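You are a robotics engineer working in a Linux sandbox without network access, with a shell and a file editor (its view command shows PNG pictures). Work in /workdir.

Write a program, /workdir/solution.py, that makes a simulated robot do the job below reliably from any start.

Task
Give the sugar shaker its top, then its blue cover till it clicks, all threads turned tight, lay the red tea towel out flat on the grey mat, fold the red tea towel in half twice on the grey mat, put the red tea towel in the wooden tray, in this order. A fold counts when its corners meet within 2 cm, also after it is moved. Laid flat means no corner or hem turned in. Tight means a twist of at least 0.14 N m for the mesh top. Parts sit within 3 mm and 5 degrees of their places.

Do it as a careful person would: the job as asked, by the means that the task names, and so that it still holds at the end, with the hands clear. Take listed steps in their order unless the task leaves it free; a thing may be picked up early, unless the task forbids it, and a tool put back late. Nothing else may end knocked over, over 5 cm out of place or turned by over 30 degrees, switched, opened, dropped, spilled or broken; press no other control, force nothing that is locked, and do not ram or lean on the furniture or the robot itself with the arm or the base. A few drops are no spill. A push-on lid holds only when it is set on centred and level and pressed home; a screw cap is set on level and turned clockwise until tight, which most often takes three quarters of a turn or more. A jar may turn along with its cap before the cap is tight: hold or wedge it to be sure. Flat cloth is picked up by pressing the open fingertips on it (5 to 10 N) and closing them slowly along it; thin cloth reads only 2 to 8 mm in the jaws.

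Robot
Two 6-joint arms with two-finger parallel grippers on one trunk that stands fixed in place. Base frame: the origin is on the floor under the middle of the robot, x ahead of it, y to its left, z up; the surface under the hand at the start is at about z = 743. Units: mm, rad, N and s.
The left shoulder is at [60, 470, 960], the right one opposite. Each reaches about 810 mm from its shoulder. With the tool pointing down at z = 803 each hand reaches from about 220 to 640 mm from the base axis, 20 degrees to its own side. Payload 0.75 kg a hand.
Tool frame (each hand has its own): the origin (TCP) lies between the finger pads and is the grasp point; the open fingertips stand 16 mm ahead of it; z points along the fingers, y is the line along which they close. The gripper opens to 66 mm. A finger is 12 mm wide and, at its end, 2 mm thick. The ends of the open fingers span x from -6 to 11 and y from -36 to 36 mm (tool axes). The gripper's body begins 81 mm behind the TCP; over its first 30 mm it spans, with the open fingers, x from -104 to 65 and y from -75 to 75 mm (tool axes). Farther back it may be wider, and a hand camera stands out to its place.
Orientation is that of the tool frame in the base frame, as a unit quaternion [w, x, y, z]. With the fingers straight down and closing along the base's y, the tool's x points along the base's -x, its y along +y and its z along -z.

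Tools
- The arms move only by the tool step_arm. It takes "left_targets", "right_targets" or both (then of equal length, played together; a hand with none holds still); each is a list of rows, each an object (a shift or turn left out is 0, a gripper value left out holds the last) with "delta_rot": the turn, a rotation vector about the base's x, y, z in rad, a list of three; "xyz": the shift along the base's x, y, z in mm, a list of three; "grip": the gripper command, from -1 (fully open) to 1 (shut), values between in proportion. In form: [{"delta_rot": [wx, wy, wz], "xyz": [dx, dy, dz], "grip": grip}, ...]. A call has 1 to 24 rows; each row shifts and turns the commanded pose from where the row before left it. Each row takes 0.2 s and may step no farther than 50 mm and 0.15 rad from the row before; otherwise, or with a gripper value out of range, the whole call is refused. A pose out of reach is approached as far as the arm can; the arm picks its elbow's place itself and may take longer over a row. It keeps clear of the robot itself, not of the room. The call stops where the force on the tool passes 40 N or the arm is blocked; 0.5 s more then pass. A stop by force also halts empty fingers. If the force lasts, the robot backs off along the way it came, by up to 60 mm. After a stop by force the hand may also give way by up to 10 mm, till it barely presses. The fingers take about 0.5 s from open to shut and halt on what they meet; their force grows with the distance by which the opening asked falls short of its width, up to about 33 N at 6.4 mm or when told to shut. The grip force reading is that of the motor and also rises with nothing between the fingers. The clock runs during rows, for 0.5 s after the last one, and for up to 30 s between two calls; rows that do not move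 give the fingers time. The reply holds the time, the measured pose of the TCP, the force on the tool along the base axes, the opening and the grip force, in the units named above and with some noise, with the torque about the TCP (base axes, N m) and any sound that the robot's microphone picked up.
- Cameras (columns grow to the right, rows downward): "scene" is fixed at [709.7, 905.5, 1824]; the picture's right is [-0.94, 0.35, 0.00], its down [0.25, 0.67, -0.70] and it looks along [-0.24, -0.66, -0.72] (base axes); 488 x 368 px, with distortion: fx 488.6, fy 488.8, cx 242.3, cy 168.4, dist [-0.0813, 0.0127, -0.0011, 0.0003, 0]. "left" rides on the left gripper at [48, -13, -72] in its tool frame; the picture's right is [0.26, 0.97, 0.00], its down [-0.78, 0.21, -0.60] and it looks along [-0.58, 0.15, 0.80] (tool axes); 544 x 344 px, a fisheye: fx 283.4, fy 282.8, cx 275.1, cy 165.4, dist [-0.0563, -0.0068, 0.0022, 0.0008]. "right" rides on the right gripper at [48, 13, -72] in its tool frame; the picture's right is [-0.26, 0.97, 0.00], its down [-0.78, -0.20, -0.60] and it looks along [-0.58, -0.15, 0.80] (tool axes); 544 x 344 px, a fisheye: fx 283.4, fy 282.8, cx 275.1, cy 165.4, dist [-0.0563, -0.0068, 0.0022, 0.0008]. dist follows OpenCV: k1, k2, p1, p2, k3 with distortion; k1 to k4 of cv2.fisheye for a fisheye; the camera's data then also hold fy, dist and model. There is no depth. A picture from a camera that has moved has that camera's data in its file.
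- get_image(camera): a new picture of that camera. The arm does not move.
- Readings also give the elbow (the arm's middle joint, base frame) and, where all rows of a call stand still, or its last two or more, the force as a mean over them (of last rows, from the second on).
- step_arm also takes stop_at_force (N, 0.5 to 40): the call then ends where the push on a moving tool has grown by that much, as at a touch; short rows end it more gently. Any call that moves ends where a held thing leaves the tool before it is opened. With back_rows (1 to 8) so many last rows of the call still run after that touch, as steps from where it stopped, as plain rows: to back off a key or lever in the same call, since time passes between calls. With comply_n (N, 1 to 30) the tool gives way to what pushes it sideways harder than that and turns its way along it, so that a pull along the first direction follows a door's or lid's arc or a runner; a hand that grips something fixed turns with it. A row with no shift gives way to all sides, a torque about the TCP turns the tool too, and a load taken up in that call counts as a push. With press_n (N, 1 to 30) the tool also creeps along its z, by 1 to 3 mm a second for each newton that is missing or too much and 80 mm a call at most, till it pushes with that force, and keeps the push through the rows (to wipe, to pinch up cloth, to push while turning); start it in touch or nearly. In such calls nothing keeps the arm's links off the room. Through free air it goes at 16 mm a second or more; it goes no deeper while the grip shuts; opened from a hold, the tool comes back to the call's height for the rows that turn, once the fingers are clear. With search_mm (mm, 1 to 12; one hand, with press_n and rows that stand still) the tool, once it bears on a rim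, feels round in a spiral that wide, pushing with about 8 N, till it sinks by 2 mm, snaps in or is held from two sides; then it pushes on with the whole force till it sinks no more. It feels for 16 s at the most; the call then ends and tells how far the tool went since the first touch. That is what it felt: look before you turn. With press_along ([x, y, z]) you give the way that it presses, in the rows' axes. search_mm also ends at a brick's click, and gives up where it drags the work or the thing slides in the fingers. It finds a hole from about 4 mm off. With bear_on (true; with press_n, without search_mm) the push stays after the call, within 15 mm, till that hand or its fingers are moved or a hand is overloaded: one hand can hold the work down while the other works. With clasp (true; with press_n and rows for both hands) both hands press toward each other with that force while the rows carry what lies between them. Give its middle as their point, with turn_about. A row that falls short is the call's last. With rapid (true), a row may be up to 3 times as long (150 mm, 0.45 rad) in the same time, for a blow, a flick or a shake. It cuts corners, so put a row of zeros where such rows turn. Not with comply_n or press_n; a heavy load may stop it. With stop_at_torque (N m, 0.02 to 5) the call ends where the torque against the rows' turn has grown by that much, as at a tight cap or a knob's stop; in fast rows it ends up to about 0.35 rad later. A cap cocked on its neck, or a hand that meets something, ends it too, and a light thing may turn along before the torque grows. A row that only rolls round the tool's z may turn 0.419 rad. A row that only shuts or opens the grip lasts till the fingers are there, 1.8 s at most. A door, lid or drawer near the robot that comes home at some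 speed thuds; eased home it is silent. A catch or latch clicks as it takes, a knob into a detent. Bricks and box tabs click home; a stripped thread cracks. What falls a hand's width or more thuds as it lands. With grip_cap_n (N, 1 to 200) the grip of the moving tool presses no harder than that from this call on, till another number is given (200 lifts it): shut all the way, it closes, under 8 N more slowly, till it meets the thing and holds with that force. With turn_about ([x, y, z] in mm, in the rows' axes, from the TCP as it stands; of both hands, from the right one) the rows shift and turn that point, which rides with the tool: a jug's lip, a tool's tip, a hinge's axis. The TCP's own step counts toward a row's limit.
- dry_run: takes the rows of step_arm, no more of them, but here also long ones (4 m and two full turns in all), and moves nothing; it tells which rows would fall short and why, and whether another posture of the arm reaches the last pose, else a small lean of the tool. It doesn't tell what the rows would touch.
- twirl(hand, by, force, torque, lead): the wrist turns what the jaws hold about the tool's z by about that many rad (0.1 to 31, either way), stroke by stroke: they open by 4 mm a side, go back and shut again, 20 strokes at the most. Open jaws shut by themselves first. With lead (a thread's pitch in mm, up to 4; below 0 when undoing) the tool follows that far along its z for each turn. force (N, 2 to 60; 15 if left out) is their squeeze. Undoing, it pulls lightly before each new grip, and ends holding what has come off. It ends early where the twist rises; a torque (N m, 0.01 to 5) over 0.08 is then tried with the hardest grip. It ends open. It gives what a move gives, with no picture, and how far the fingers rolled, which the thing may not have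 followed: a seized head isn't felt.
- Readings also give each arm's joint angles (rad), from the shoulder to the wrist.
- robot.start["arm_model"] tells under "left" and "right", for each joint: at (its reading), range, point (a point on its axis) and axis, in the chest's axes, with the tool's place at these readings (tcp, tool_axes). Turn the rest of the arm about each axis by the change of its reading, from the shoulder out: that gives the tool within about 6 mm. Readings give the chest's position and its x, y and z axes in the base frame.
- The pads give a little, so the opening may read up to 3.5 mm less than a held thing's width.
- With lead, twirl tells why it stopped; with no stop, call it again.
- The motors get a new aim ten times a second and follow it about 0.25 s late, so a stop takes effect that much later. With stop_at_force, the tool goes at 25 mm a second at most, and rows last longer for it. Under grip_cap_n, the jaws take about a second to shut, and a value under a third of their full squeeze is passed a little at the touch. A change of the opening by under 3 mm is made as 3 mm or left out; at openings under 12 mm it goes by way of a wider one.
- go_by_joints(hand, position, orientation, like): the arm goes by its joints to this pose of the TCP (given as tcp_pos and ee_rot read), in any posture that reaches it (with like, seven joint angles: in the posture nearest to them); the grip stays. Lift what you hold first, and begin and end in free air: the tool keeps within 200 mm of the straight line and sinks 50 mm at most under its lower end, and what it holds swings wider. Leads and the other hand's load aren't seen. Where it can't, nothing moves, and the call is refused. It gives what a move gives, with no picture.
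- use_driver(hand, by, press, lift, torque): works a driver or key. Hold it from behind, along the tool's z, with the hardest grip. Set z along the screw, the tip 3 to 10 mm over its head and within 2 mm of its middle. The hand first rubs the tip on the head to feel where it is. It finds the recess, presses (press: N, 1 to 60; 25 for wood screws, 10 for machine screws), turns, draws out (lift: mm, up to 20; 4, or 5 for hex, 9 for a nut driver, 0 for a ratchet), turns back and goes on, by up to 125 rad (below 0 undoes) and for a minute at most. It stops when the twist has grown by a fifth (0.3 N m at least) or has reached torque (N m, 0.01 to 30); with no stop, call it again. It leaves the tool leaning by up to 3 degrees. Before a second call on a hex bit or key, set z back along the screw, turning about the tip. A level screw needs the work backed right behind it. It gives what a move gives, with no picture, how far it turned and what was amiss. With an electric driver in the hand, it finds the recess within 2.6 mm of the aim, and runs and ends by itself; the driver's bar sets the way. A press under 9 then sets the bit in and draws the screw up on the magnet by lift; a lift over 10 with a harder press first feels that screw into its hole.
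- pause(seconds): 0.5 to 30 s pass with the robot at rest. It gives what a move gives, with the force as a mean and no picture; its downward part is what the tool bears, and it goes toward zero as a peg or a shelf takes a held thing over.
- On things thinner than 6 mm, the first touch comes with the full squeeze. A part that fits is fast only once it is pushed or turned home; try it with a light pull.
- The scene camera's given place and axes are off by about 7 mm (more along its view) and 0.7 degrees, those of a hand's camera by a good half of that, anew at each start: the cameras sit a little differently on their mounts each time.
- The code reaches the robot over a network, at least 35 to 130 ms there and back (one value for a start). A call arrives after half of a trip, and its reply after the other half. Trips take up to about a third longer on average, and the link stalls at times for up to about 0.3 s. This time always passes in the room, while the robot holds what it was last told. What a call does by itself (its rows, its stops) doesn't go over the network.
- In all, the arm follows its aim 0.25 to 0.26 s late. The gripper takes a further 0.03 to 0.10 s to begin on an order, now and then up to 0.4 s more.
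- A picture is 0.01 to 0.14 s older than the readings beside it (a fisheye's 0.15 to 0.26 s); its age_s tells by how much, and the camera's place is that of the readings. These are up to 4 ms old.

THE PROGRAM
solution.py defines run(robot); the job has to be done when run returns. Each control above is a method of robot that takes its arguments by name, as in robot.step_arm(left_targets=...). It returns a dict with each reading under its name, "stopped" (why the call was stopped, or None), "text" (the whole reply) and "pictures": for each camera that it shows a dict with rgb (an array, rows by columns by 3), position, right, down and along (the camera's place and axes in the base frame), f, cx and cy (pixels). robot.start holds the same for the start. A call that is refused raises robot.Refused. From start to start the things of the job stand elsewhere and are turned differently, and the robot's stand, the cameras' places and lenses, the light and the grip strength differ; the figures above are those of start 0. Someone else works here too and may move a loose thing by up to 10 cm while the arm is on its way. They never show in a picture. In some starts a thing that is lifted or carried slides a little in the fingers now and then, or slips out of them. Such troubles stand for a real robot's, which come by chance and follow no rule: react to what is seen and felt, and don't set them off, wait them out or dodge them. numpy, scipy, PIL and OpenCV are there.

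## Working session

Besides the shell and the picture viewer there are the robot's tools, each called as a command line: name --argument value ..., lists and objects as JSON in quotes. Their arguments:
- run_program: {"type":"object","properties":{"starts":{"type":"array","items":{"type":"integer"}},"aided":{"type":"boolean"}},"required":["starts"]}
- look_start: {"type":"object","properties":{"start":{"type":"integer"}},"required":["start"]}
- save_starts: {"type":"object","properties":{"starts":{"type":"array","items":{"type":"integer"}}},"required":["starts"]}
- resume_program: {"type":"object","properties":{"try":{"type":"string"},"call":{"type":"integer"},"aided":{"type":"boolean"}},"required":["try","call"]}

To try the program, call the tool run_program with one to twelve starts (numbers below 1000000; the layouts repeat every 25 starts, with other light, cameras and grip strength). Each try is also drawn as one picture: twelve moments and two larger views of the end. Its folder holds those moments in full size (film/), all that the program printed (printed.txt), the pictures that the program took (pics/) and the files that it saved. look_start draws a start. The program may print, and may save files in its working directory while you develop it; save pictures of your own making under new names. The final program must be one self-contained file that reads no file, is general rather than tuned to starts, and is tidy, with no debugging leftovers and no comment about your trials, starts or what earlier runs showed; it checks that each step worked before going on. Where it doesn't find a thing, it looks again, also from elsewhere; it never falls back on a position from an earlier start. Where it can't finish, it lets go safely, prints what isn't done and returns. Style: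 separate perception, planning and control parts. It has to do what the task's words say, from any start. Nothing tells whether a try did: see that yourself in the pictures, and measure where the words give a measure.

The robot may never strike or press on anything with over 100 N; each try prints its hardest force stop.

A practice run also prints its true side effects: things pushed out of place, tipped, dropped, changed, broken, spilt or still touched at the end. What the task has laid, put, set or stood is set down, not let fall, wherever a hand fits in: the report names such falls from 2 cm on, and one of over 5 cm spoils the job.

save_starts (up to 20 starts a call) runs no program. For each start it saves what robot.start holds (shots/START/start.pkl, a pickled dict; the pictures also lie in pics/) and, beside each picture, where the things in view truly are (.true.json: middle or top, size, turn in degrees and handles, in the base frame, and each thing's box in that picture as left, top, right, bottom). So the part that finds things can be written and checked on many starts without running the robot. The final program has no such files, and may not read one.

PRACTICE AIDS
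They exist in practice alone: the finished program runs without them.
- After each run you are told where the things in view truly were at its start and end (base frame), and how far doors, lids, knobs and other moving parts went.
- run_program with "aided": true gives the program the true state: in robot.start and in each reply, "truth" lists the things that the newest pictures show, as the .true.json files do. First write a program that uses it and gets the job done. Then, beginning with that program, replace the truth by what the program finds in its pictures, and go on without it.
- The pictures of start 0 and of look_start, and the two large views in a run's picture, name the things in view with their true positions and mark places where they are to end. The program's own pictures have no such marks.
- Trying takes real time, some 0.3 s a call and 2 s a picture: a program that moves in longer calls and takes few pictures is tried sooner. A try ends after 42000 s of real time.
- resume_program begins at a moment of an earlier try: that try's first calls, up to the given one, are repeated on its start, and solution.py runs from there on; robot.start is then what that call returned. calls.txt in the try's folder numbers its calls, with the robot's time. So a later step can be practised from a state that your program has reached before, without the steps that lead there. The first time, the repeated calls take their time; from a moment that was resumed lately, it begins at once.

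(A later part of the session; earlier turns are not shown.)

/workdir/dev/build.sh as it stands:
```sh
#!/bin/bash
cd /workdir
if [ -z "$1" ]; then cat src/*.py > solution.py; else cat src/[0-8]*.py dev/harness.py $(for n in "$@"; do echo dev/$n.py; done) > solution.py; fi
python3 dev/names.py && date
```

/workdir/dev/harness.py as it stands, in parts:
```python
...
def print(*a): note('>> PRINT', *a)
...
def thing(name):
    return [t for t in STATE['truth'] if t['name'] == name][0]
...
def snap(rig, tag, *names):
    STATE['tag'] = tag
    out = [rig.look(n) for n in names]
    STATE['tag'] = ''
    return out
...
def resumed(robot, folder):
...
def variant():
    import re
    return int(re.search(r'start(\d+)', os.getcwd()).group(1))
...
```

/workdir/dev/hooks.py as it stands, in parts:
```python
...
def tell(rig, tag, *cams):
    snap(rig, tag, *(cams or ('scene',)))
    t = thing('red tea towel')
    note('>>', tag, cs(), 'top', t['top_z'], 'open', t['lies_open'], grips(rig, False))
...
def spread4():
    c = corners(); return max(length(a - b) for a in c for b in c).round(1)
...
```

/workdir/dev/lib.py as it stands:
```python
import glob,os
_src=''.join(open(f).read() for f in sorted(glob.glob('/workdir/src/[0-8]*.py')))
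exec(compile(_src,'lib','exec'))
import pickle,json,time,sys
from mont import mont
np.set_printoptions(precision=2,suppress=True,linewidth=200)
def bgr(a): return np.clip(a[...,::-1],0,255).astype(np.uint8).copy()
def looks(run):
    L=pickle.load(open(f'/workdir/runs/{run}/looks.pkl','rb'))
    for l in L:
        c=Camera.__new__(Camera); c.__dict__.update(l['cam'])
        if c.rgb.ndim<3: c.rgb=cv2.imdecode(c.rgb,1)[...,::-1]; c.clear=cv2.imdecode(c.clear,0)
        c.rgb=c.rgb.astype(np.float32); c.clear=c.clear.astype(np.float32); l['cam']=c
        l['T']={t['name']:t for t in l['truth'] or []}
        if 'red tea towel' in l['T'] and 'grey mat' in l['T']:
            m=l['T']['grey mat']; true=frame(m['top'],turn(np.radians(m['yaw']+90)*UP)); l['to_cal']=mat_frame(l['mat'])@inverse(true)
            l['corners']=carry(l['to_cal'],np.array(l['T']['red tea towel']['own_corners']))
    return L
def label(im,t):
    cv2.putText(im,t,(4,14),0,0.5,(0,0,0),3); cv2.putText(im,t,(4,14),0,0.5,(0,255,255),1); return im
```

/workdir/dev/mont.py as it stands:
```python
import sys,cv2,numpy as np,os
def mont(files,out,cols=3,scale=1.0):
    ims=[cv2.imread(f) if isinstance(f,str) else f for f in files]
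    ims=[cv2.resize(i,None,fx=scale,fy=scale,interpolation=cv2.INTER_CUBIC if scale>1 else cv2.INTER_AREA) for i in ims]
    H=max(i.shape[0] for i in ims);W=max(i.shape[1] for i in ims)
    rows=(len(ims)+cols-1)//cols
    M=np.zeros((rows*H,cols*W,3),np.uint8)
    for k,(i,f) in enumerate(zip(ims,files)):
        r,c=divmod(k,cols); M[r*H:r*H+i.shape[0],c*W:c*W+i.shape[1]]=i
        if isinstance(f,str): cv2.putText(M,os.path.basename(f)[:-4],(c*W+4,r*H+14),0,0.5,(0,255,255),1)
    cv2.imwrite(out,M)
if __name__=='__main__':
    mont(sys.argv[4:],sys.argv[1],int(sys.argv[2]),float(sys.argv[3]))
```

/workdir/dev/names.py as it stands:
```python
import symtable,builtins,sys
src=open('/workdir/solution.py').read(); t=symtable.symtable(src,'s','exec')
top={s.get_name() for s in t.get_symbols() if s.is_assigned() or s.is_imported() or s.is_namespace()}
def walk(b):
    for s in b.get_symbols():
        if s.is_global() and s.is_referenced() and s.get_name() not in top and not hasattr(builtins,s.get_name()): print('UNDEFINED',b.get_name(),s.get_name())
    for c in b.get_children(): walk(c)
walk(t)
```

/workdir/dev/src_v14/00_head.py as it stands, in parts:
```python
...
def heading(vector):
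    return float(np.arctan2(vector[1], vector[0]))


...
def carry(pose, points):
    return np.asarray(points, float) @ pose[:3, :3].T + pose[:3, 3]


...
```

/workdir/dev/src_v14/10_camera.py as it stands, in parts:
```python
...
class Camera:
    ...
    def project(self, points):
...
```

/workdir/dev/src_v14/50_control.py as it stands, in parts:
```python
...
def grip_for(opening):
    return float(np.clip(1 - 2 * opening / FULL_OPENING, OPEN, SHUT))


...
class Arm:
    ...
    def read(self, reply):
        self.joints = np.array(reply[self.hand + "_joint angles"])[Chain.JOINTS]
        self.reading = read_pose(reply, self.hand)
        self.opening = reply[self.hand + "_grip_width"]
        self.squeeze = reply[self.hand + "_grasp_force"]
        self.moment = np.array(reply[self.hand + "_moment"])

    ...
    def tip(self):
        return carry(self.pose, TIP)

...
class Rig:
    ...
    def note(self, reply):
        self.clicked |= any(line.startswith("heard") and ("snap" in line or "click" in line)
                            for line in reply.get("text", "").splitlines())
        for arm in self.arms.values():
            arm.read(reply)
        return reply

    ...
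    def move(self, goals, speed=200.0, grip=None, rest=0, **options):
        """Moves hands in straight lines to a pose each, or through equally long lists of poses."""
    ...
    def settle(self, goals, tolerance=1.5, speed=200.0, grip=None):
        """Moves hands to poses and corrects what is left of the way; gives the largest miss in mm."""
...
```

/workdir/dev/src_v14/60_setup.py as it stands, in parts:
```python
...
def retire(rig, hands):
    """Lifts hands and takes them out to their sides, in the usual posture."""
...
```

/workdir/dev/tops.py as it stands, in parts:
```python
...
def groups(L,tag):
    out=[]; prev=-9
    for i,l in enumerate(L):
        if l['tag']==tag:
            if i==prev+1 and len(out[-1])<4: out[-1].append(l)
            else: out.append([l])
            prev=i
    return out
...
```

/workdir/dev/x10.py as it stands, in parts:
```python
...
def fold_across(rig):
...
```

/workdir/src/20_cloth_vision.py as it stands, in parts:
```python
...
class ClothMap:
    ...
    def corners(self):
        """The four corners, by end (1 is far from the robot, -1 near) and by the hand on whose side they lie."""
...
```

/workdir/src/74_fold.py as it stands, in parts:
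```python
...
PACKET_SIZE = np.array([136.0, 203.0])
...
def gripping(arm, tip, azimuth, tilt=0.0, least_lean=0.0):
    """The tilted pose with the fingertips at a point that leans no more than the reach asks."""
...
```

```bash
cd /workdir && python3 - <<'EOF'
import re,glob
n=0
for f in sorted(glob.glob('runs/0[3-8]*_*/log.txt')):
    L=open(f).read().split('\n')
    if any('move_part' in l for l in L): n+=1
    for i,l in enumerate(L):
        m=re.search(r'PRINT Setback: the (mesh top|blue cover|shaker can) slipped',l)
        if not m: continue
        k=m.group(1).split()[1]
        prev=[x for x in L[max(0,i-6):i] if 'step_arm' in x][-1:]
        z=re.search(r'p\[.*?, .*?, (.*?)\]',prev[0]).group(1) if prev else ''
        st=[]
        for x in L[i:i+70]:
            mm=re.search(k+r' (\[.*?\]) y\S+ (t\d+)',x)
            if mm and (not st or st[-1]!=mm.groups()): st.append(mm.groups())
        print(f[5:17],k,z,L[i-1].split('<')[1].split()[0] if '<' in L[i-1] else '',st[:3])
print(n)
EOF
grep -l "slipped" runs/070*/printed.txt | xargs grep -c "top slipped\|cover slipped"; awk -F'[][ ]' '$2>=96 && $2<=132' runs/086_start237/log.txt | sed 's/| towel own.*//' | cut -c1-130
```

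```text
060_start103 cover 870.2 move_part [('[566, -213, 771]', 't89')]
060_start114 cover 862.6 move_part [('[497, -137, 771]', 't89')]
065_start114 can 872.3 move_part [('[387, -78, 784]', 't0'), ('[322, 0, 828]', 't0'), ('[323, 3, 784]', 't0')]
065_start168 cover 869.4 move_part [('[323, -11, 835]', 't0'), ('[715, -276, 867]', 't1'), ('[714, -275, 832]', 't0')]
086_start237 top 867.8 screw_on_top [('[475, 103, 753]', 't0')]
086_start240 cover 875.8 move_part [('[323, -6, 834]', 't0'), ('[698, -345, 866]', 't0'), ('[700, -346, 831]', 't0')]
086_start241 top 871.4 screw_on_top [('[373, -146, 754]', 't0'), ('[372, -144, 788]', 't179'), ('[377, -149, 758]', 't179')]
086_start243 cover 870.0 move_part [('[318, 0, 834]', 't0'), ('[711, -270, 862]', 't1'), ('[718, -272, 831]', 't0')]
086_start244 cover 872.3 move_part [('[324, 4, 835]', 't0'), ('[634, -297, 869]', 't1'), ('[634, -297, 832]', 't0')]
57
runs/070_start1002/printed.txt:1
runs/070_start1006/printed.txt:1
[96 137s] look 18 left find_part can [320, -6, 784] y-123 t0 | top [475, 103, 753] y15 t0 | cover [736, 317, 746] y-56 t0 
[97 143s]    . step_arm  [13] 2.9s l p[341.0, 593.6, 1023.7] F[-4.0, -2.1, -2.1] M[0.03, -0.15, -0.03] w65.9 g0.1 
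[98 146s]    . step_arm  [14] 2.0s r p[328.2, -180.1, 928.6] F[-4.5, -5.4, -2.0] M[0.11, -0.18, -0.01] w65.9 g0.1 
[99 146s] look 19 right find_part can [320, -6, 784] y-123 t0 | top [475, 103, 753] y15 t0 | cover [736, 317, 746] y-56 t0 
[100 148s]    . step_arm  [7] 1.1s r p[344.7, -199.0, 939.7] F[6.1, 5.8, -0.1] M[-0.07, 0.21, -0.05] w65.9 g0.0 
[101 148s] look 20 right find_part can [320, -6, 784] y-123 t0 | top [475, 103, 753] y15 t0 | cover [736, 317, 746] y-56 t0 
[102 152s]    . step_arm  [11] 2.0s r p[521.6, -256.3, 951.7] F[-6.4, -3.0, -0.8] M[-0.06, 0.24, -0.04] w65.9 g0.0 
[103 152s] look 21 right find_part can [320, -6, 784] y-123 t0 | top [475, 103, 753] y15 t0 | cover [736, 317, 746] y-56 t0 
[104 155s]    . step_arm  [7] 1.1s r p[553.5, -339.8, 954.7] F[-7.2, -1.1, -1.3] M[0.01, -0.15, -0.01] w65.9 g0.0 
[105 155s] look 22 right find_part can [320, -6, 784] y-123 t0 | top [475, 103, 753] y15 t0 | cover [736, 317, 746] y-56 t0 
[106 158s]    . step_arm  [9] 2.1s r p[339.1, -597.2, 1022.1] F[4.4, -1.6, 0.4] M[-0.02, -0.23, 0.01] w65.9 g0.1 
[107 160s]    . pause {'seconds': 0.5} [] 0.6s l p[341.3, 595.3, 1024.0] F[-5.4, -2.5, -3.5] M[0.13, -0.16, 0.02] w65.9 g0.0 r p[3
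[108 160s] look 23 scene search_targets can [320, -6, 784] y-123 t0 | top [475, 103, 753] y15 t0 | cover [736, 317, 746] y-56 t0 
[109 169s]    . step_arm  [18] 4.1s l p[284.1, 111.6, 936.1] F[-4.4, 7.4, -2.2] M[-0.14, -0.1, 0.0] w65.9 g0.0 
[110 169s] look 24 left find_part can [320, -6, 784] y-123 t0 | top [475, 103, 753] y15 t0 | cover [736, 317, 746] y-56 t0 
[111 171s]    . step_arm  [7] 0.9s l p[264.2, 98.5, 937.5] F[-3.3, 6.3, -1.1] M[-0.09, -0.13, -0.05] w65.9 g0.0 
[112 171s] look 25 left find_part can [320, -6, 784] y-123 t0 | top [475, 103, 753] y15 t0 | cover [736, 317, 746] y-56 t0 
[113 175s]    . step_arm  [8] 1.6s l p[443.8, 144.8, 935.7] F[-8.8, 6.2, -3.2] M[-0.16, -0.12, 0.05] w65.9 g0.1 
[114 175s] look 26 left find_part can [320, -6, 784] y-123 t0 | top [475, 103, 753] y15 t0 | cover [736, 317, 746] y-56 t0 
[115 177s]    . step_arm  [7] 0.9s l p[429.4, 127.2, 935.8] F[-0.5, 1.4, -1.6] M[0.03, -0.07, 0.0] w65.9 g0.0 
[116 177s] look 27 left find_part can [320, -6, 784] y-123 t0 | top [475, 103, 753] y15 t0 | cover [736, 317, 746] y-56 t0 
[117 181s]    . step_arm  [11] 1.9s l p[341.2, 593.9, 1021.9] F[-4.6, -2.5, -3.5] M[0.04, -0.17, 0.04] w65.9 g0.1 
[118 185s]    . step_arm  [15] 1.8s r p[436.8, 38.5, 823.1] F[-4.7, -5.3, 2.2] M[-0.11, -0.01, -0.01] w65.9 g0.1 
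[119 187s]    . step_arm  [6] 0.8s r p[464.7, 76.3, 789.9] F[-5.7, -7.6, 2.5] M[0.1, -0.13, 0.01] w65.9 g0.0 
[120 187s] look 28 right grip_part can [320, -6, 784] y-123 t0 | top [475, 103, 753] y15 t0 | cover [736, 317, 746] y-56 t0 
[120 187s] >> < move_part FAILED the mesh top is not where it was
[120 187s] >> PRINT Setback: the mesh top is not where it was
[121 188s]    . step_arm  [3] 0.6s r p[442.6, 43.3, 830.6] F[6.0, 7.7, -3.2] M[-0.17, 0.16, -0.01] w65.9 g0.1 
[122 189s]    . step_arm  [2, 2] 0.5s l p[340.6, 595.7, 1021.7] F[-4.9, -2.2, -3.9] M[0.06, -0.17, 0.06] w65.9 g0.0 r p[443.0, 44.
[123 190s]    . step_arm  [1] 0.4s r p[442.0, 45.0, 915.5] F[-0.2, 0.7, -3.7] M[0.12, -0.16, -0.03] w65.9 g0.0 
[124 194s]    . step_arm  [15] 1.8s r p[337.6, -596.3, 1025.4] F[-4.4, 2.2, -3.4] M[-0.03, -0.19, -0.03] w65.9 g0.0 
[125 197s]    . step_arm  [16] 2.1s l p[414.1, 94.8, 933.6] F[-8.0, 9.0, -1.8] M[-0.16, -0.09, 0.06] w65.9 g0.2 
[126 197s] look 29 left find_part can [320, -6, 784] y-123 t0 | top [475, 103, 753] y15 t0 | cover [736, 317, 746] y-56 t0 
[127 200s]    . step_arm  [7] 1.0s l p[397.3, 78.8, 937.7] F[-4.5, 5.7, -1.8] M[0.02, -0.09, 0.0] w65.9 g0.0 
[128 200s] look 30 left find_part can [320, -6, 784] y-123 t0 | top [475, 103, 753] y15 t0 | cover [736, 317, 746] y-56 t0 
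[129 204s]    . step_arm  [12] 2.1s l p[341.8, 593.7, 1025.2] F[-4.6, -3.1, -2.7] M[0.05, -0.14, 0.02] w65.9 g0.0 
[130 208s]    . step_arm  [15] 2.1s r p[439.3, 36.6, 826.4] F[-4.1, -5.0, 2.2] M[-0.18, 0.12, 0.02] w65.9 g0.0 
[131 210s]    . step_arm  [6] 1.0s r p[462.3, 72.4, 787.9] F[-5.2, -8.7, 1.6] M[0.16, -0.11, 0.0] w65.9 g0.0 
[132 210s] look 31 right grip_part can [320, -6, 784] y-123 t0 | top [475, 103, 753] y15 t0 | cover [736, 317, 746] y-56 t0 
[132 210s] >> < move_part FAILED the mesh top is not where it was
[132 210s] >> PRINT Setback: the mesh top is not where it was
```

```bash
cd /workdir/dev && cat > v62.py <<'EOF'
from lib import *
ims=[]
for a in sys.argv[3:]:
    run,idx=a.split(':'); L=looks(run)
    for i in map(int,idx.split(',')):
        ims.append(label(bgr(L[i]['cam'].rgb),f"{run} {i} {L[i]['tag']}"))
mont(ims,'/workdir/view/a.png',int(sys.argv[1]),float(sys.argv[2]))
EOF
grep "look" ../runs/086_start241/log.txt | sed -n 17,30p | cut -c1-120; rm -f ../view/a.png; python3 v62.py 3 1.0 086_start237:17,26,28,13,14 086_start241:19,21,22,23,24,25,26
```

```text
[92 130s] look 16 right find_part can [323, 2, 784] y-78 t0 | top [373, -146, 754] y-61 t0 | cover [575, 277, 746] y-89 
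[94 132s] look 17 right find_part can [323, 2, 784] y-78 t0 | top [373, -146, 754] y-61 t0 | cover [575, 277, 746] y-89 
[96 137s] look 18 right find_part can [323, 2, 784] y-78 t0 | top [373, -146, 754] y-61 t0 | cover [575, 277, 746] y-89 
[98 139s] look 19 right find_part can [323, 2, 784] y-78 t0 | top [373, -146, 754] y-61 t0 | cover [575, 277, 746] y-89 
[101 143s] look 20 right grip_part can [323, 2, 784] y-78 t0 | top [373, -146, 754] y-61 t0 | cover [575, 277, 746] y-89
[107 150s] look 21 right close_on_part can [323, 2, 784] y-78 t0 | top [373, -146, 754] y-61 t0 | cover [575, 277, 746] 
[111 155s] look 22 right seat_in_hand can [323, 2, 784] y-78 t0 | top [372, -144, 788] y141 t179 | cover [575, 277, 746]
[119 165s] look 23 right grip_part can [323, 2, 784] y-78 t0 | top [377, -149, 758] y141 t179 | cover [575, 277, 746] y-
[123 169s] look 24 right close_on_part can [323, 2, 784] y-78 t0 | top [377, -149, 758] y141 t179 | cover [575, 277, 746
[129 176s] look 25 right set_on can [323, 2, 784] y-78 t0 | top [357, -56, 870] y157 t180 | cover [575, 277, 746] y-89 t
[131 179s] look 26 right set_on can [323, 2, 784] y-78 t0 | top [273, 48, 873] y157 t180 | cover [575, 277, 746] y-89 t0
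[133 181s] look 27 right seat_in_hand can [323, 2, 784] y-78 t0 | top [322, 0, 859] y157 t180 | cover [575, 277, 746] y-
[157 228s] look 28 right find_part can [325, 1, 784] y-79 t0 | top [373, -150, 753] y-172 t180 | cover [575, 277, 746] y
[159 230s] look 29 right find_part can [325, 1, 784] y-79 t0 | top [373, -150, 753] y-172 t180 | cover [575, 277, 746] y
```

View /workdir/view/a.png

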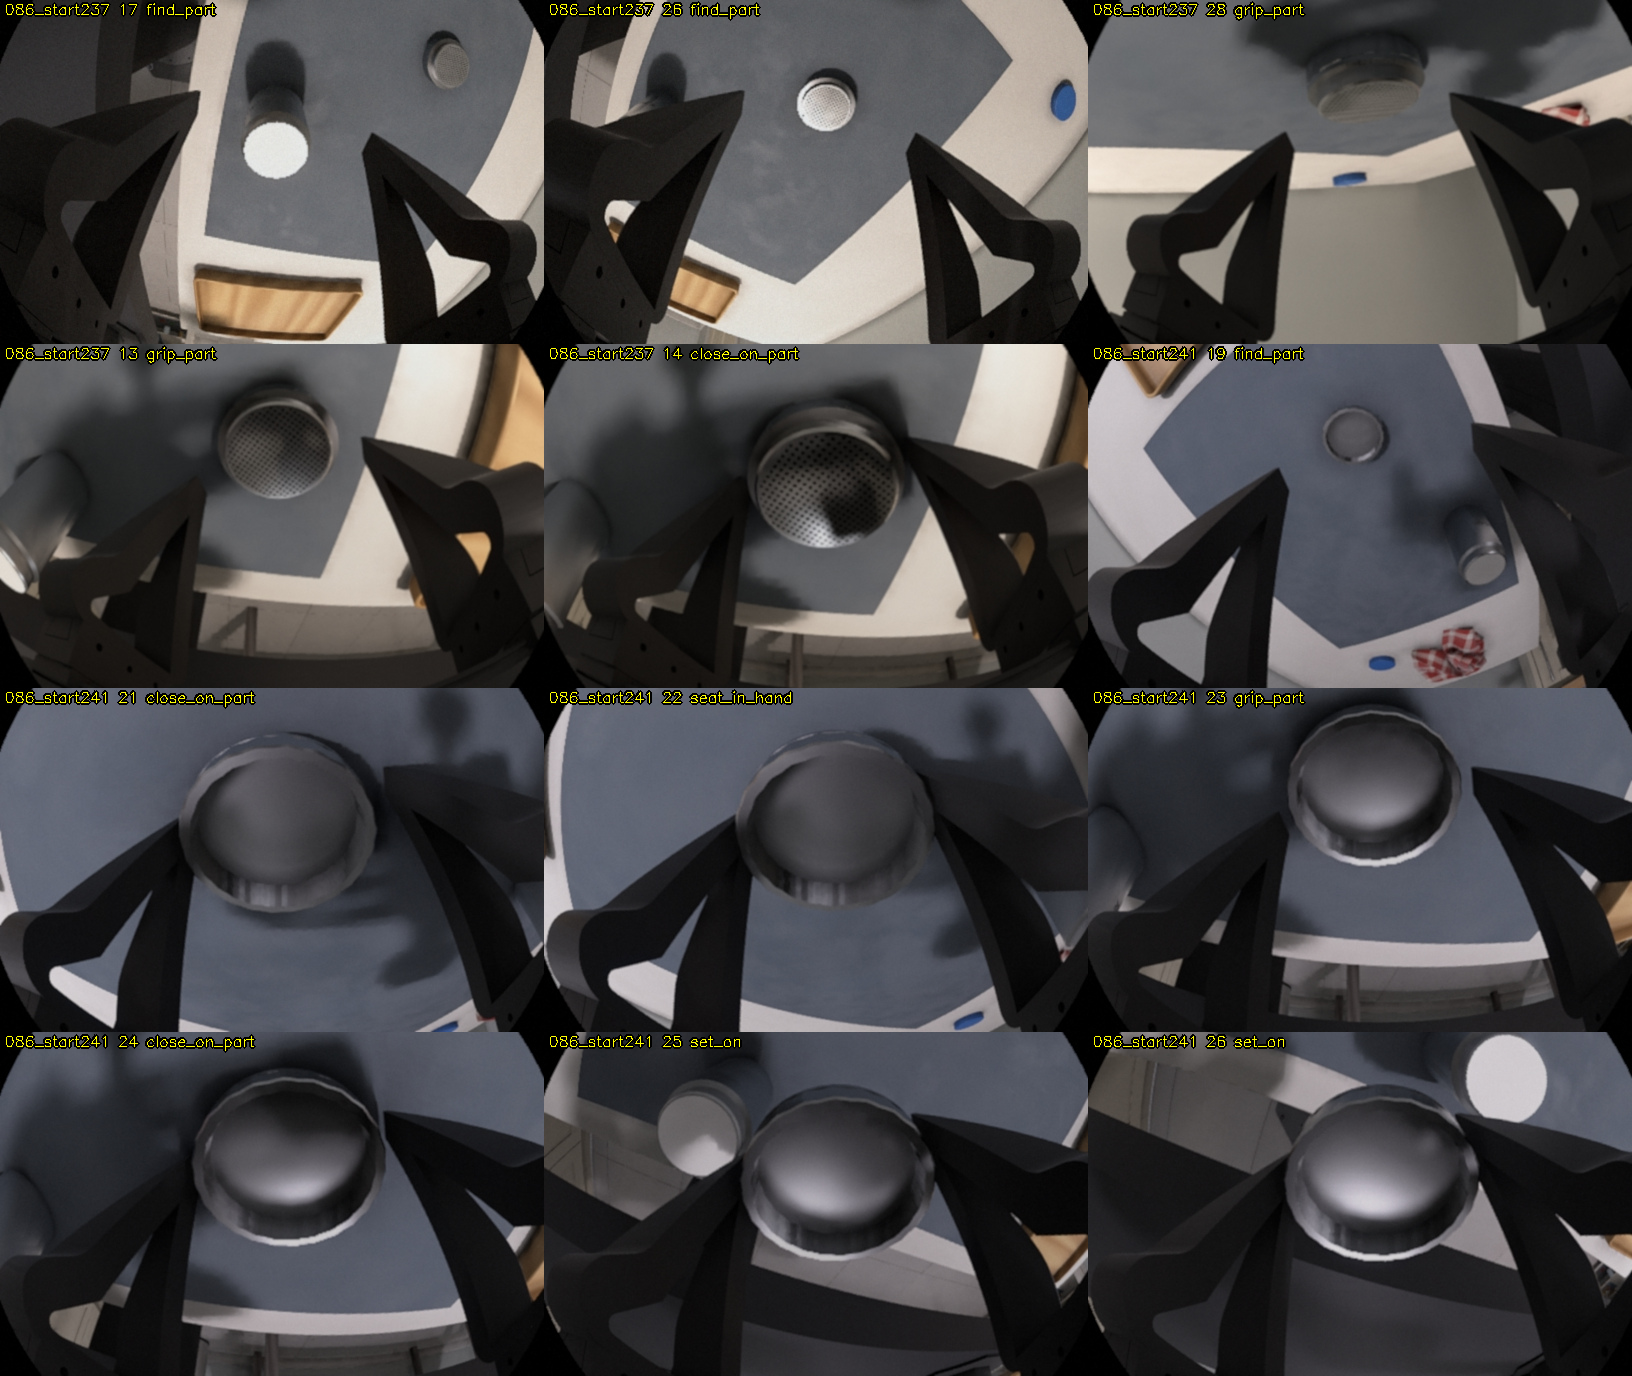

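```bash
cd /workdir && for s in 243 245 250 236; do grep -h "< pin_end\|< fold_lengthwise" runs/086_start$s/log.txt | cut -c1-190; echo; done; ls dev/*.py | tr '\n' ' '; cat dev/x8.py | head -50
```

```text
[362 549s] >> < fold_lengthwise STRIP TRUE [[446, -315, 744], [447, -317, 745], [450, 99, 745], [447, 99, 744]] [2, 417, 3, 415] top 765.0 open 0.5 spread 417.0
[374 564s] >> < pin_end [423.  85. 751.]TRUE [[446, -315, 744], [447, -317, 745], [452, 96, 745], [449, 97, 744]] [2, 414, 3, 413] top 763.0 open 0.5 spread 415.0
[572 909s] >> < fold_lengthwise STRIP TRUE [[444, -315, 746], [446, -317, 746], [448, 99, 746], [445, 100, 744]] [3, 417, 4, 416] top 763.0 open 0.49 spread 418.0
[583 923s] >> < pin_end [420.  84. 752.]TRUE [[444, -315, 746], [446, -317, 746], [449, 97, 745], [445, 99, 744]] [3, 415, 5, 415] top 763.0 open 0.5 spread 417.0
[786 1270s] >> < fold_lengthwise STRIP TRUE [[444, -318, 746], [443, -321, 741], [447, 95, 744], [449, 97, 745]] [6, 417, 3, 416] top 768.0 open 0.49 spread 419.0
[797 1284s] >> < pin_end [422.  81. 751.]TRUE [[444, -318, 746], [443, -321, 741], [448, 95, 744], [450, 97, 745]] [6, 417, 3, 416] top 768.0 open 0.49 spread 419.0
[989 1605s] >> < fold_lengthwise STRIP TRUE [[447, 93, 748], [444, 93, 756], [447, -319, 749], [443, -321, 748]] [9, 413, 5, 415] top 766.0 open 0.49 spread 415.1
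[999 1617s] >> < pin_end [423.  78. 751.]TRUE [[450, 91, 744], [446, 91, 757], [447, -319, 749], [443, -321, 748]] [14, 411, 5, 413] top 763.0 open 0.5 spread 413.1

[305 439s] >> < fold_lengthwise STRIP TRUE [[447, -325, 741], [455, -322, 743], [456, 90, 745], [453, 89, 744]] [9, 413, 3, 415] top 766.0 open 0.49 spread 416.0
[315 452s] >> < pin_end [428.  75. 751.]TRUE [[447, -325, 741], [454, -322, 743], [458, 88, 746], [454, 88, 744]] [8, 411, 4, 414] top 764.0 open 0.5 spread 414.1
[798 1258s] >> < fold_lengthwise STRIP TRUE [[452, -322, 741], [455, -321, 745], [458, 91, 744], [438, 71, 744]] [5, 413, 28, 394] top 767.0 open 0.49 spread 414.0
[808 1270s] >> < pin_end [430.  77. 751.]TRUE [[452, -322, 741], [454, -321, 745], [459, 89, 744], [439, 70, 743]] [5, 411, 28, 393] top 764.0 open 0.49 spread 412.0

[338 513s] >> < fold_lengthwise STRIP TRUE [[446, -315, 741], [450, -316, 743], [447, 98, 745], [447, 98, 744]] [5, 415, 1, 414] top 763.0 open 0.5 spread 415.0
[348 525s] >> < pin_end [422.  83. 751.]TRUE [[446, -315, 741], [450, -317, 743], [450, 95, 745], [448, 96, 744]] [5, 413, 2, 412] top 763.0 open 0.5 spread 414.0
[632 1012s] >> < fold_lengthwise STRIP TRUE [[448, -316, 741], [450, -318, 742], [450, 96, 745], [447, 98, 744]] [3, 415, 4, 415] top 764.0 open 0.5 spread 417.0
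[642 1025s] >> < pin_end [422.  85. 751.]TRUE [[448, -316, 741], [450, -318, 742], [450, 96, 745], [446, 98, 744]] [3, 415, 5, 415] top 763.0 open 0.5 spread 417.0
[775 1270s] >> < fold_lengthwise STRIP TRUE [[449, 98, 746], [444, 97, 744], [445, -319, 745], [451, -317, 751]] [5, 417, 9, 416] top 767.0 open 0.5 spread 418.0
[785 1283s] >> < pin_end [424.  82. 751.]TRUE [[450, 95, 753], [447, 94, 744], [445, -319, 745], [451, -317, 751]] [10, 414, 9, 413] top 763.0 open 0.51 spread 415.1
[1027 1682s] >> < fold_lengthwise STRIP TRUE [[449, 98, 746], [445, 100, 745], [451, -316, 741], [453, -316, 747]] [5, 417, 6, 415] top 767.0 open 0.5 spread 417.1
[1037 1694s] >> < pin_end [422.  85. 751.]TRUE [[451, 96, 745], [447, 97, 744], [451, -316, 741], [453, -316, 747]] [4, 414, 6, 413] top 764.0 open 0.5 spread 414.0

[426 667s] >> < fold_lengthwise STRIP TRUE [[455, -317, 742], [452, -318, 741], [456, 98, 744], [460, 98, 746]] [3, 417, 4, 416] top 766.0 open 0.49 spread 417.0
[436 680s] >> < pin_end [435.  84. 751.]TRUE [[455, -318, 742], [452, -318, 741], [459, 96, 744], [462, 96, 746]] [3, 415, 4, 416] top 764.0 open 0.5 spread 416.1
[625 1006s] >> < fold_lengthwise STRIP TRUE [[460, 97, 744], [461, 96, 748], [454, -319, 744], [450, -319, 743]] [4, 416, 4, 417] top 766.0 open 0.49 spread 417.0
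[635 1019s] >> < pin_end [434.  83. 751.]TRUE [[459, 97, 744], [460, 95, 748], [454, -319, 744], [450, -319, 742]] [5, 415, 4, 417] top 764.0 open 0.49 spread 417.0
[869 1409s] >> < fold_lengthwise STRIP TRUE [[458, 96, 744], [458, 96, 748], [451, -319, 746], [449, -320, 742]] [4, 416, 5, 417] top 765.0 open 0.5 spread 417.1
[879 1422s] >> < pin_end [431.  80. 751.]TRUE [[458, 94, 744], [458, 95, 749], [451, -319, 746], [449, -320, 742]] [5, 415, 5, 415] top 765.0 open 0.51 spread 416.1
[1079 1762s] >> < fold_lengthwise STRIP TRUE [[455, -318, 747], [450, -321, 741], [455, 92, 744], [458, 95, 745]] [8, 414, 4, 414] top 766.0 open 0.5 spread 417.0
[1092 1778s] >> < pin_end [429.  84. 751.]TRUE [[455, -318, 747], [450, -321, 741], [457, 91, 744], [460, 94, 745]] [8, 413, 4, 413] top 763.0 open 0.5 spread 416.0

dev/a1.py dev/a2.py dev/a3.py dev/a4.py dev/a5.py dev/a6.py dev/a7.py dev/a8.py dev/base.py dev/c1.py dev/c2.py dev/cam.py dev/clean_070.py dev/clothx.py dev/cz.py dev/e1.py dev/e2.py dev/ears.py dev/ears2.py dev/ears3.py dev/ed.py dev/f1.py dev/f2.py dev/f3.py dev/f4.py dev/f5.py dev/facestat.py dev/flapstat.py dev/fm.py dev/foldstat.py dev/full.py dev/g1.py dev/g2.py dev/g3.py dev/g4.py dev/g5.py dev/g6.py dev/harness.py dev/hooks.py dev/hooks2.py dev/k1.py dev/k10.py dev/k11.py dev/k12.py dev/k13.py dev/k14.py dev/k15.py dev/k16.py dev/k17.py dev/k2.py dev/k3.py dev/k4.py dev/k5.py dev/k6.py dev/k7.py dev/k8.py dev/k9.py dev/kin.py dev/layouts.py dev/laystat.py dev/lib.py dev/m1.py dev/m2.py dev/mkpin.py dev/mkpk.py dev/mont.py dev/names.py dev/offstat.py dev/ov.py dev/p1.py dev/p2.py dev/p3.py dev/p4.py dev/p5.py dev/p6.py dev/p7.py dev/pinchstat.py dev/pingap.py dev/pk.py dev/pv.py dev/pv2.py dev/q1.py dev/q2.py dev/r1.py dev/r2.py dev/r3.py dev/replay.py dev/rp.py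 dev/s1.py dev/s2.py dev/s3.py dev/s4.py dev/s5.py dev/sh.py dev/sh2.py dev/show.py dev/stripstat.py dev/t1.py dev/t2.py dev/t3.py dev/t4.py dev/tops.py dev/traystat.py dev/trx.py dev/tuckstat.py dev/u1.py dev/u2.py dev/u3.py dev/u4.py dev/u5.py dev/v40.py dev/v41.py dev/v42.py dev/v43.py dev/v44.py dev/v45.py dev/v46.py dev/v47.py dev/v48.py dev/v49.py dev/v50.py dev/v51.py dev/v52.py dev/v53.py dev/v54.py dev/v60.py dev/v61.py dev/v62.py dev/w.py dev/x1.py dev/x10.py dev/x2.py dev/x3.py dev/x4.py dev/x5.py dev/x6.py dev/x7.py dev/x8.py dev/x9.py dev/y.py dev/y1.py dev/z.py dev/z1.py dev/z2.py dev/z3.py dev/z4.py def RIDGE_HEIGHT(): return (8.0, 12.0)[variant() % 2]
def CREASE_TILT(): return (0.0, 0.15)[variant() // 2 % 2]
CREASE_OPENING = (52.0, 40.0)[variant() // 4 % 2]
def ctext(c): return [(k.tip.round().astype(int).tolist(), round(float(k.bluntness))) for k in c.values()]
def truth_line():
    t = thing('red tea towel'); return f"TRUE {cs()} {sides()} top {t['top_z']} open {t['lies_open']} spread {spread4()}"
_corners = ClothMap.corners
def _logged_corners(self):
    try: c = _corners(self)
    except Failure: note('>> SURVEY failed', truth_line()); raise
    place, misses = fit_rectangle(c, TOWEL_SIZE)
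    extra = f"miss {max(misses.values()):.0f} dent {self.dent(place, TOWEL_SIZE):.0f}" if self.area > 80000 else ''
    note('>> SURVEY', extra, [round(float(k.bluntness)) for k in c.values()], [x.round().tolist() for x in side_lengths(c)], truth_line()); return c
ClothMap.corners = _logged_corners
hook('flaps', lambda r, cam, *a: f"{ {h: round(float(v), 2) for h, v in r[1].items()} }")
hook('lay_diagonal', lambda r, rig, *a: (snap(rig, 'diagonal', 'left', 'right'), '')[1])
hook('take_strip_middle', lambda r, rig, *a: (snap(rig, 'ridge', 'right'), grips(rig, False) + truth_line())[1])
hook('take_crease', lambda r, rig, *a: (snap(rig, 'crease', 'right'), grips(rig, False) + truth_line())[1])
hook('put_towel_down')
_carry = carry_cloth
def carry_cloth(rig, goals, holding, **k):
    who = sys._getframe(1).f_code.co_name
    _carry(rig, goals, holding, **k)
    if who in ('fold_across', 'put_in_tray', 'lay_packet'):
        snap(rig, 'hang', 'scene'); note('>>   carried', grips(rig, False), truth_line())
_note = Rig.note
def _limited(self, reply):
    if STATE['t'] > LIMIT: raise KeyboardInterrupt('time')
    return _note(self, reply)
Rig.note = _limited
LIMIT = 480
def towel(rig):
    c = spread_towel(rig); note('>> FLAT')
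    c = fold_lengthwise(rig, c); note('>> STRIP')
    c = fold_across(rig, c); note('>> PACKET')
    for k in range(3):
        c = put_in_tray(rig, c); note('>> TRAY')
def experiment(robot):
    rig = Rig(robot); calibrate(rig); save_cal(rig)
    persist(rig, lambda count: towel(rig), 5, put_towel_down)
```

```bash
cd /workdir && cat dev/x10.py | head -20; cat > dev/n1.py <<'EOF'
LIMIT = 1e9
_carry = carry_cloth
def carry_cloth(rig, goals, holding, **k):
    if sys._getframe(1).f_code.co_name != 'fold_across': return _carry(rig, goals, holding, **k)
    for pose in goals['right']:
        _carry(rig, {'right': pose}, holding, **k); tell(rig, 'swing', 'scene', 'left')
def experiment(robot):
    rig = resumed(robot, '086_start%d' % variant())
    fold_across(rig); tell(rig, 'end')
EOF
dev/build.sh hooks hooks2 n1
```

```text
LIMIT = 400
ORDER = []
def layers(rig, tag, cam='scene'):
    snap(rig, tag, cam); c = corners()
    if not ORDER: ORDER.extend(np.argsort(-c[:, 1]))
    c = c[ORDER]; b = c[:2].mean(0); arm = rig.arms['right']
    R = np.eye(3) if tag[0] == 's' else turn((heading(b - arm.tip) - np.radians(56)) * UP)
    note('>> LAYERS', tag, 'bottom', b.round().astype(int).tolist(), 'top', ((c[2:] - b) @ R).round().astype(int).tolist(), 'w', arm.opening, 'diag', int(length(b - arm.tip)), 'z', thing('red tea towel')['top_z'])
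SWINGS = [(((-90, 60, -3), (-88, 135, -3), (-60, 140, -3), (-25, 130, -3)), ((10, 115, -3), (45, 105, -3)), ((65, 85, 4), (77, 55, 8)), ((89, 32, 8),)),
          (((-90, 60, -3), (-88, 135, -3), (-60, 140, -3), (-25, 130, -3)), ((10, 105, -3), (45, 70, 2)), ((65, 55, 6), (77, 45, 8)), ((89, 32, 8),))]
def fold_across(rig):
    arm = rig.arms["right"]; ORDER.clear()
    start, goal = (at_height(rig.arms[hand].tip, MAT_Z) for hand in ("right", "left"))
    pivot = frame((start + goal) / 2, turn((heading(goal - start) - np.pi / 2) * UP))
    pivot = shifted(pivot, -CREASE_DEPTH * pivot[:3, 0])
    radius = length(goal - start) / 2
    release_crease(rig, "left", -pivot[:3, 0])
    pin_end(rig, pivot, radius); layers(rig, 's pinned')
    def station(angle, height, beyond):
        azimuth = heading(pivot[:3, 0]) + np.radians(angle)
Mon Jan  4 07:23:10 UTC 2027
```

resume_program --try "086_start245" --call 305 --aided true

```text
start 245: the program ran to its end; ended at 495 s after 60 calls; force stops 0; side effects: none; picture: runs/087_start245/film.png
truly, at the start (base frame, mm): shaker can middle [713.0, -286.0, 781.0], turned -63.0 degrees; mesh top middle [676.0, -445.0, 750.0], turned -63.0 degrees; blue cover middle [566.0, 233.0, 746.0], turned -100.0 degrees; red tea towel middle [428.0, 341.0, 762.0], its own corners [[390.0, 315.0, 742.0], [424.0, 227.0, 741.0], [496.0, 242.0, 770.0], [512.0, 443.0, 741.0]], 26% lying open; grey mat top [443.0, -60.0, 743.0], turned -90.0 degrees; linen tray top [418.0, -440.0, 745.0], turned -91.0 degrees; tea towel middle [68.0, 948.0, 913.0], its own corners [[-46.0, 781.0, 911.0], [-41.0, 783.0, 913.0], [-42.0, 790.0, 914.0], [-42.0, 794.0, 916.0]], 26% lying open; wooden tray middle [418.0, -440.0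, 752.0], turned -91.0 degrees
truly, at the end (base frame, mm): shaker can middle [708.0, -288.0, 781.0], turned -81.0 degrees; mesh top middle [708.0, -288.0, 822.0], turned 117.0 degrees; blue cover middle [708.0, -288.0, 832.0], turned 179.0 degrees; red tea towel middle [381.0, 0.0, 747.0], its own corners [[447.0, 92.0, 747.0], [448.0, 63.0, 747.0], [449.0, 95.0, 745.0], [446.0, 94.0, 744.0]], 26% lying open; grey mat top [443.0, -60.0, 743.0], turned -90.0 degrees; linen tray top [418.0, -440.0, 745.0], turned -91.0 degrees; tea towel middle [68.0, 948.0, 913.0], its own corners [[-46.0, 781.0, 911.0], [-41.0, 783.0, 913.0], [-42.0, 790.0, 914.0], [-42.0, 794.0, 916.0]], 26% lying open
```

```bash
cd /workdir/dev; grep '>>' ../runs/087*/log.txt | cut -c1-200; cat > v63.py <<'EOF'
from lib import *
L=looks(sys.argv[1]); ims=[]
for l in L:
    if l['name']=='scene':
        c=l['cam']; p=c.project(np.array([[420,-90,790.]]))[0]
        ims.append(label(cv2.resize(cv2.getRectSubPix(bgr(c.rgb),(130,130),tuple(map(float,p))),None,fx=3,fy=3,interpolation=cv2.INTER_CUBIC),str(l['call'])))
mont(ims,'/workdir/view/a.png',4,1.0)
EOF
rm -f ../view/a.png; python3 v63.py 087_start245
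```

```text
[11 452s] >> < pin_end [428.  74. 751.]TRUE [[447, -325, 741], [454, -322, 743], [459, 86, 746], [455, 86, 744]] [8, 409, 4, 412] top 764.0 open 0.49 spread 412.1
[15 455s] >> swing [[425, -326, 741], [432, -325, 743], [459, 86, 746], [455, 86, 744]] top 816.0 open 0.48 l:w0.0 tip[427  73 750] c3@31 r:w2.2 tip[ 330 -293  804] c0@119
[19 457s] >> swing [[320, -269, 751], [334, -274, 750], [459, 86, 746], [455, 86, 744]] top 889.0 open 0.37 l:w0.0 tip[427  73 750] c3@31 r:w2.2 tip[ 335 -249  877] c0@129
[23 460s] >> swing [[358, -271, 765], [400, -267, 767], [459, 86, 746], [455, 86, 744]] top 895.0 open 0.36 l:w0.0 tip[427  73 750] c3@31 r:w2.2 tip[ 380 -226  883] c1@125
[27 463s] >> swing [[419, -229, 753], [437, -220, 752], [459, 86, 746], [455, 86, 744]] top 884.0 open 0.34 l:w0.0 tip[427  73 750] c3@31 r:w2.2 tip[ 431 -181  871] c1@126
[31 465s] >> swing [[494, -181, 744], [500, -162, 744], [459, 86, 746], [455, 86, 744]] top 857.0 open 0.35 l:w0.0 tip[427  73 750] c3@31 r:w2.2 tip[ 469 -111  845] c1@117
[35 468s] >> swing [[537, -55, 744], [516, -71, 744], [459, 86, 746], [455, 86, 744]] top 827.0 open 0.35 l:w0.0 tip[427  73 750] c3@31 r:w2.2 tip[451  -3 816] c2@114
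[39 471s] >> swing [[517, 6, 744], [502, -15, 744], [459, 86, 746], [455, 86, 744]] top 804.0 open 0.32 l:w0.0 tip[427  73 750] c3@31 r:w2.2 tip[407  41 794] c3@83
[43 473s] >> swing [[492, 52, 744], [483, 25, 744], [459, 86, 746], [455, 86, 744]] top 797.0 open 0.28 l:w0.0 tip[427  73 750] c3@31 r:w2.2 tip[376  69 787] c3@91
[47 475s] >> swing [[455, 69, 755], [456, 53, 747], [459, 86, 746], [455, 86, 744]] top 783.0 open 0.25 l:w0.0 tip[427  73 750] c0@28 r:w2.2 tip[336  81 773] c0@121
[60 495s] >> end [[455, 85, 747], [455, 56, 747], [457, 88, 745], [454, 87, 744]] top 763.0 open 0.26 l:w0.0 tip[350 595 995] c2@576 r:w14.0 tip[312  89 820] c0@161
```

View /workdir/view/a.png

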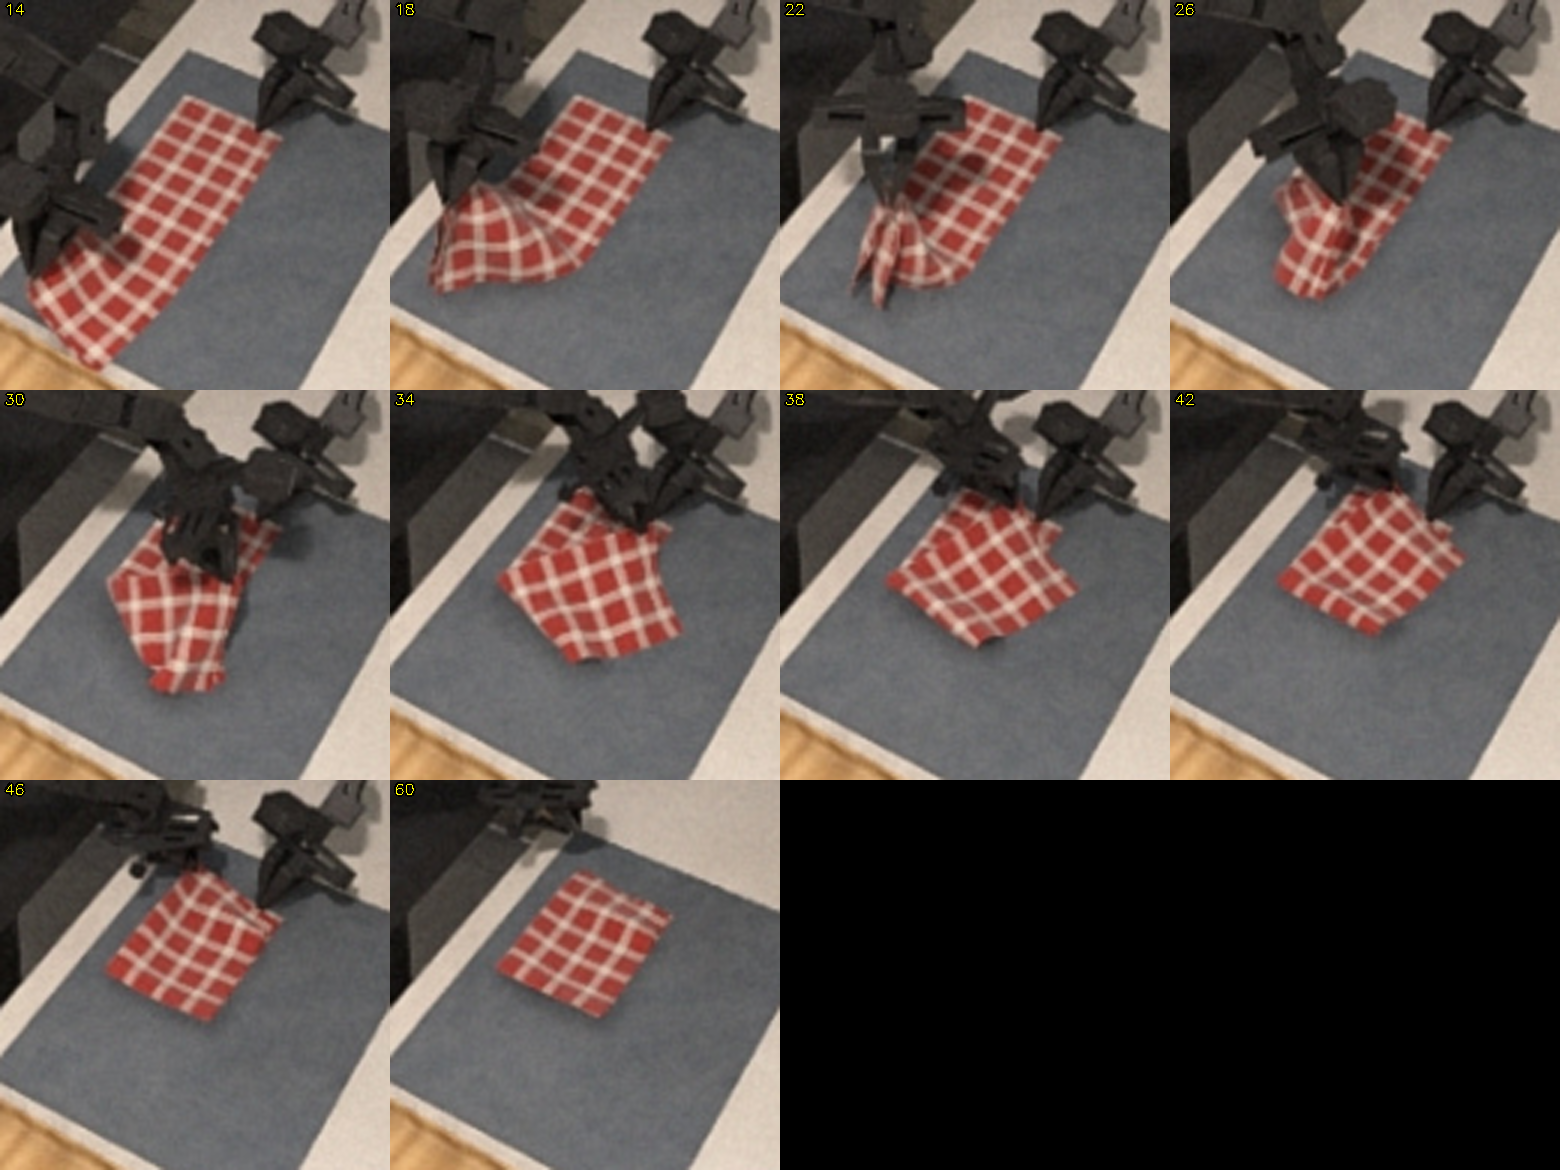

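```bash
cd /workdir && cat > dev/n2.py <<'EOF'
LIMIT = 1e9
ORDER = []
def layers(rig, tag):
    snap(rig, tag, 'scene'); c = corners()
    if not ORDER:
        o = np.argsort(c[:, 1]); ORDER.extend(o)
    c = c[ORDER]; b = c[2:].mean(0)
    note('>> LAYERS', tag, ORDER[:2], 'bottom', b.round().astype(int).tolist(), 'top', (c[:2] - b).round().astype(int).tolist(), 'spread', spread4(), 'z', thing('red tea towel')['top_z'], 'l', rig.arms['left'].tip.round())
def skim(rig, place, height, opening=40.0, inset=30.0):
    arm = rig.arms['left']; along = place[:3, 1]
    def pose(y, z): return gripping(arm, carry(place, [PACKET_SIZE[0] / 2 + 10 - inset, y, z]), heading(-along), 0.0, 0.7)
    rig.move({'left': pose(-15, 50)}, grip=grip_for(opening))
    rig.settle({'left': pose(-15, height)}, speed=60.0)
    note('>> start', arm.tip.round())
    rig.move({'left': [pose(y, height) for y in (30, 70, 120)]}, speed=80.0, rest=2)
    layers(rig, 'skim %s' % height)
    rig.move({'left': pose(130, 50)})
def experiment(robot):
    rig = resumed(robot, '086_start%d' % variant())
    layers(rig, 'strip')
    place = fold_across(rig); retire(rig, ['right']); layers(rig, 'folded')
    for h in (14, 11, 8, 6): skim(rig, place, h)
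EOF
dev/build.sh hooks hooks2 n2
```

```text
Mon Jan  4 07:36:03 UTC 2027
```

resume_program --try "086_start245" --call 305 --aided true

```text
start 245: the program ran to its end; ended at 521 s after 53 calls; force stops 0; side effects: none; picture: runs/088_start245/film.png
truly, at the start (base frame, mm): shaker can middle [713.0, -286.0, 781.0], turned -63.0 degrees; mesh top middle [676.0, -445.0, 750.0], turned -63.0 degrees; blue cover middle [566.0, 233.0, 746.0], turned -100.0 degrees; red tea towel middle [428.0, 341.0, 762.0], its own corners [[390.0, 315.0, 742.0], [424.0, 227.0, 741.0], [496.0, 242.0, 770.0], [512.0, 443.0, 741.0]], 26% lying open; grey mat top [443.0, -60.0, 743.0], turned -90.0 degrees; linen tray top [418.0, -440.0, 745.0], turned -91.0 degrees; tea towel middle [68.0, 948.0, 913.0], its own corners [[-46.0, 781.0, 911.0], [-41.0, 783.0, 913.0], [-42.0, 790.0, 914.0], [-42.0, 794.0, 916.0]], 26% lying open; wooden tray middle [418.0, -440.0, 752.0], turned -91.0 degrees
truly, at the end (base frame, mm): shaker can middle [708.0, -288.0, 781.0], turned -81.0 degrees; mesh top middle [708.0, -288.0, 822.0], turned 117.0 degrees; blue cover middle [708.0, -288.0, 832.0], turned 179.0 degrees; red tea towel middle [353.0, 208.0, 746.0], its own corners [[313.0, 321.0, 745.0], [341.0, 300.0, 744.0], [318.0, 316.0, 743.0], [317.0, 314.0, 741.0]], 26% lying open; grey mat top [443.0, -60.0, 743.0], turned -90.0 degrees; linen tray top [418.0, -440.0, 745.0], turned -91.0 degrees; wooden tray middle [418.0, -440.0, 752.0], turned -91.0 degrees
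```

```bash
cd /workdir/dev; grep '>>' ../runs/088*/log.txt | cut -c1-200; rm -f ../view/a.png; python3 v63.py 088_start245
```

```text
[2 440s] >> LAYERS strip [np.int64(0), np.int64(1)] bottom [455, 90, 744] top [[-7, -415, -4], [1, -413, -2]] spread 416.0 z 766.0 l [332.  78. 751.]
[13 454s] >> < pin_end [428.  78. 751.]TRUE [[447, -325, 741], [454, -322, 743], [456, 90, 746], [453, 89, 744]] [8, 413, 4, 415] top 764.0 open 0.5 spread 416.0
[28 484s] >> LAYERS folded [np.int64(0), np.int64(1)] bottom [448, 96, 745] top [[4, -9, 3], [4, -36, 2]] spread 36.1 z 762.0 l [350. 596. 997.]
[32 493s] >> start [425. -30. 757.]
[34 496s] >> LAYERS skim 14 [np.int64(0), np.int64(1)] bottom [447, 97, 745] top [[0, 8, 2], [3, -30, 2]] spread 38.1 z 762.0 l [426. 105. 760.]
[38 501s] >> start [425. -31. 753.]
[40 504s] >> LAYERS skim 11 [np.int64(0), np.int64(1)] bottom [388, 168, 745] top [[-5, 8, 2], [16, -22, 2]] spread 37.2 z 764.0 l [425. 106. 756.]
[45 510s] >> start [425. -31. 752.]
[47 513s] >> LAYERS skim 8 [np.int64(0), np.int64(1)] bottom [345, 283, 742] top [[-4, 6, 3], [21, -17, 2]] spread 34.0 z 764.0 l [426. 104. 752.]
[50 517s] >> start [425. -31. 749.]
[52 520s] >> LAYERS skim 6 [np.int64(0), np.int64(1)] bottom [328, 310, 742] top [[-4, 6, 3], [23, -15, 2]] spread 35.0 z 767.0 l [427. 104. 749.]
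```

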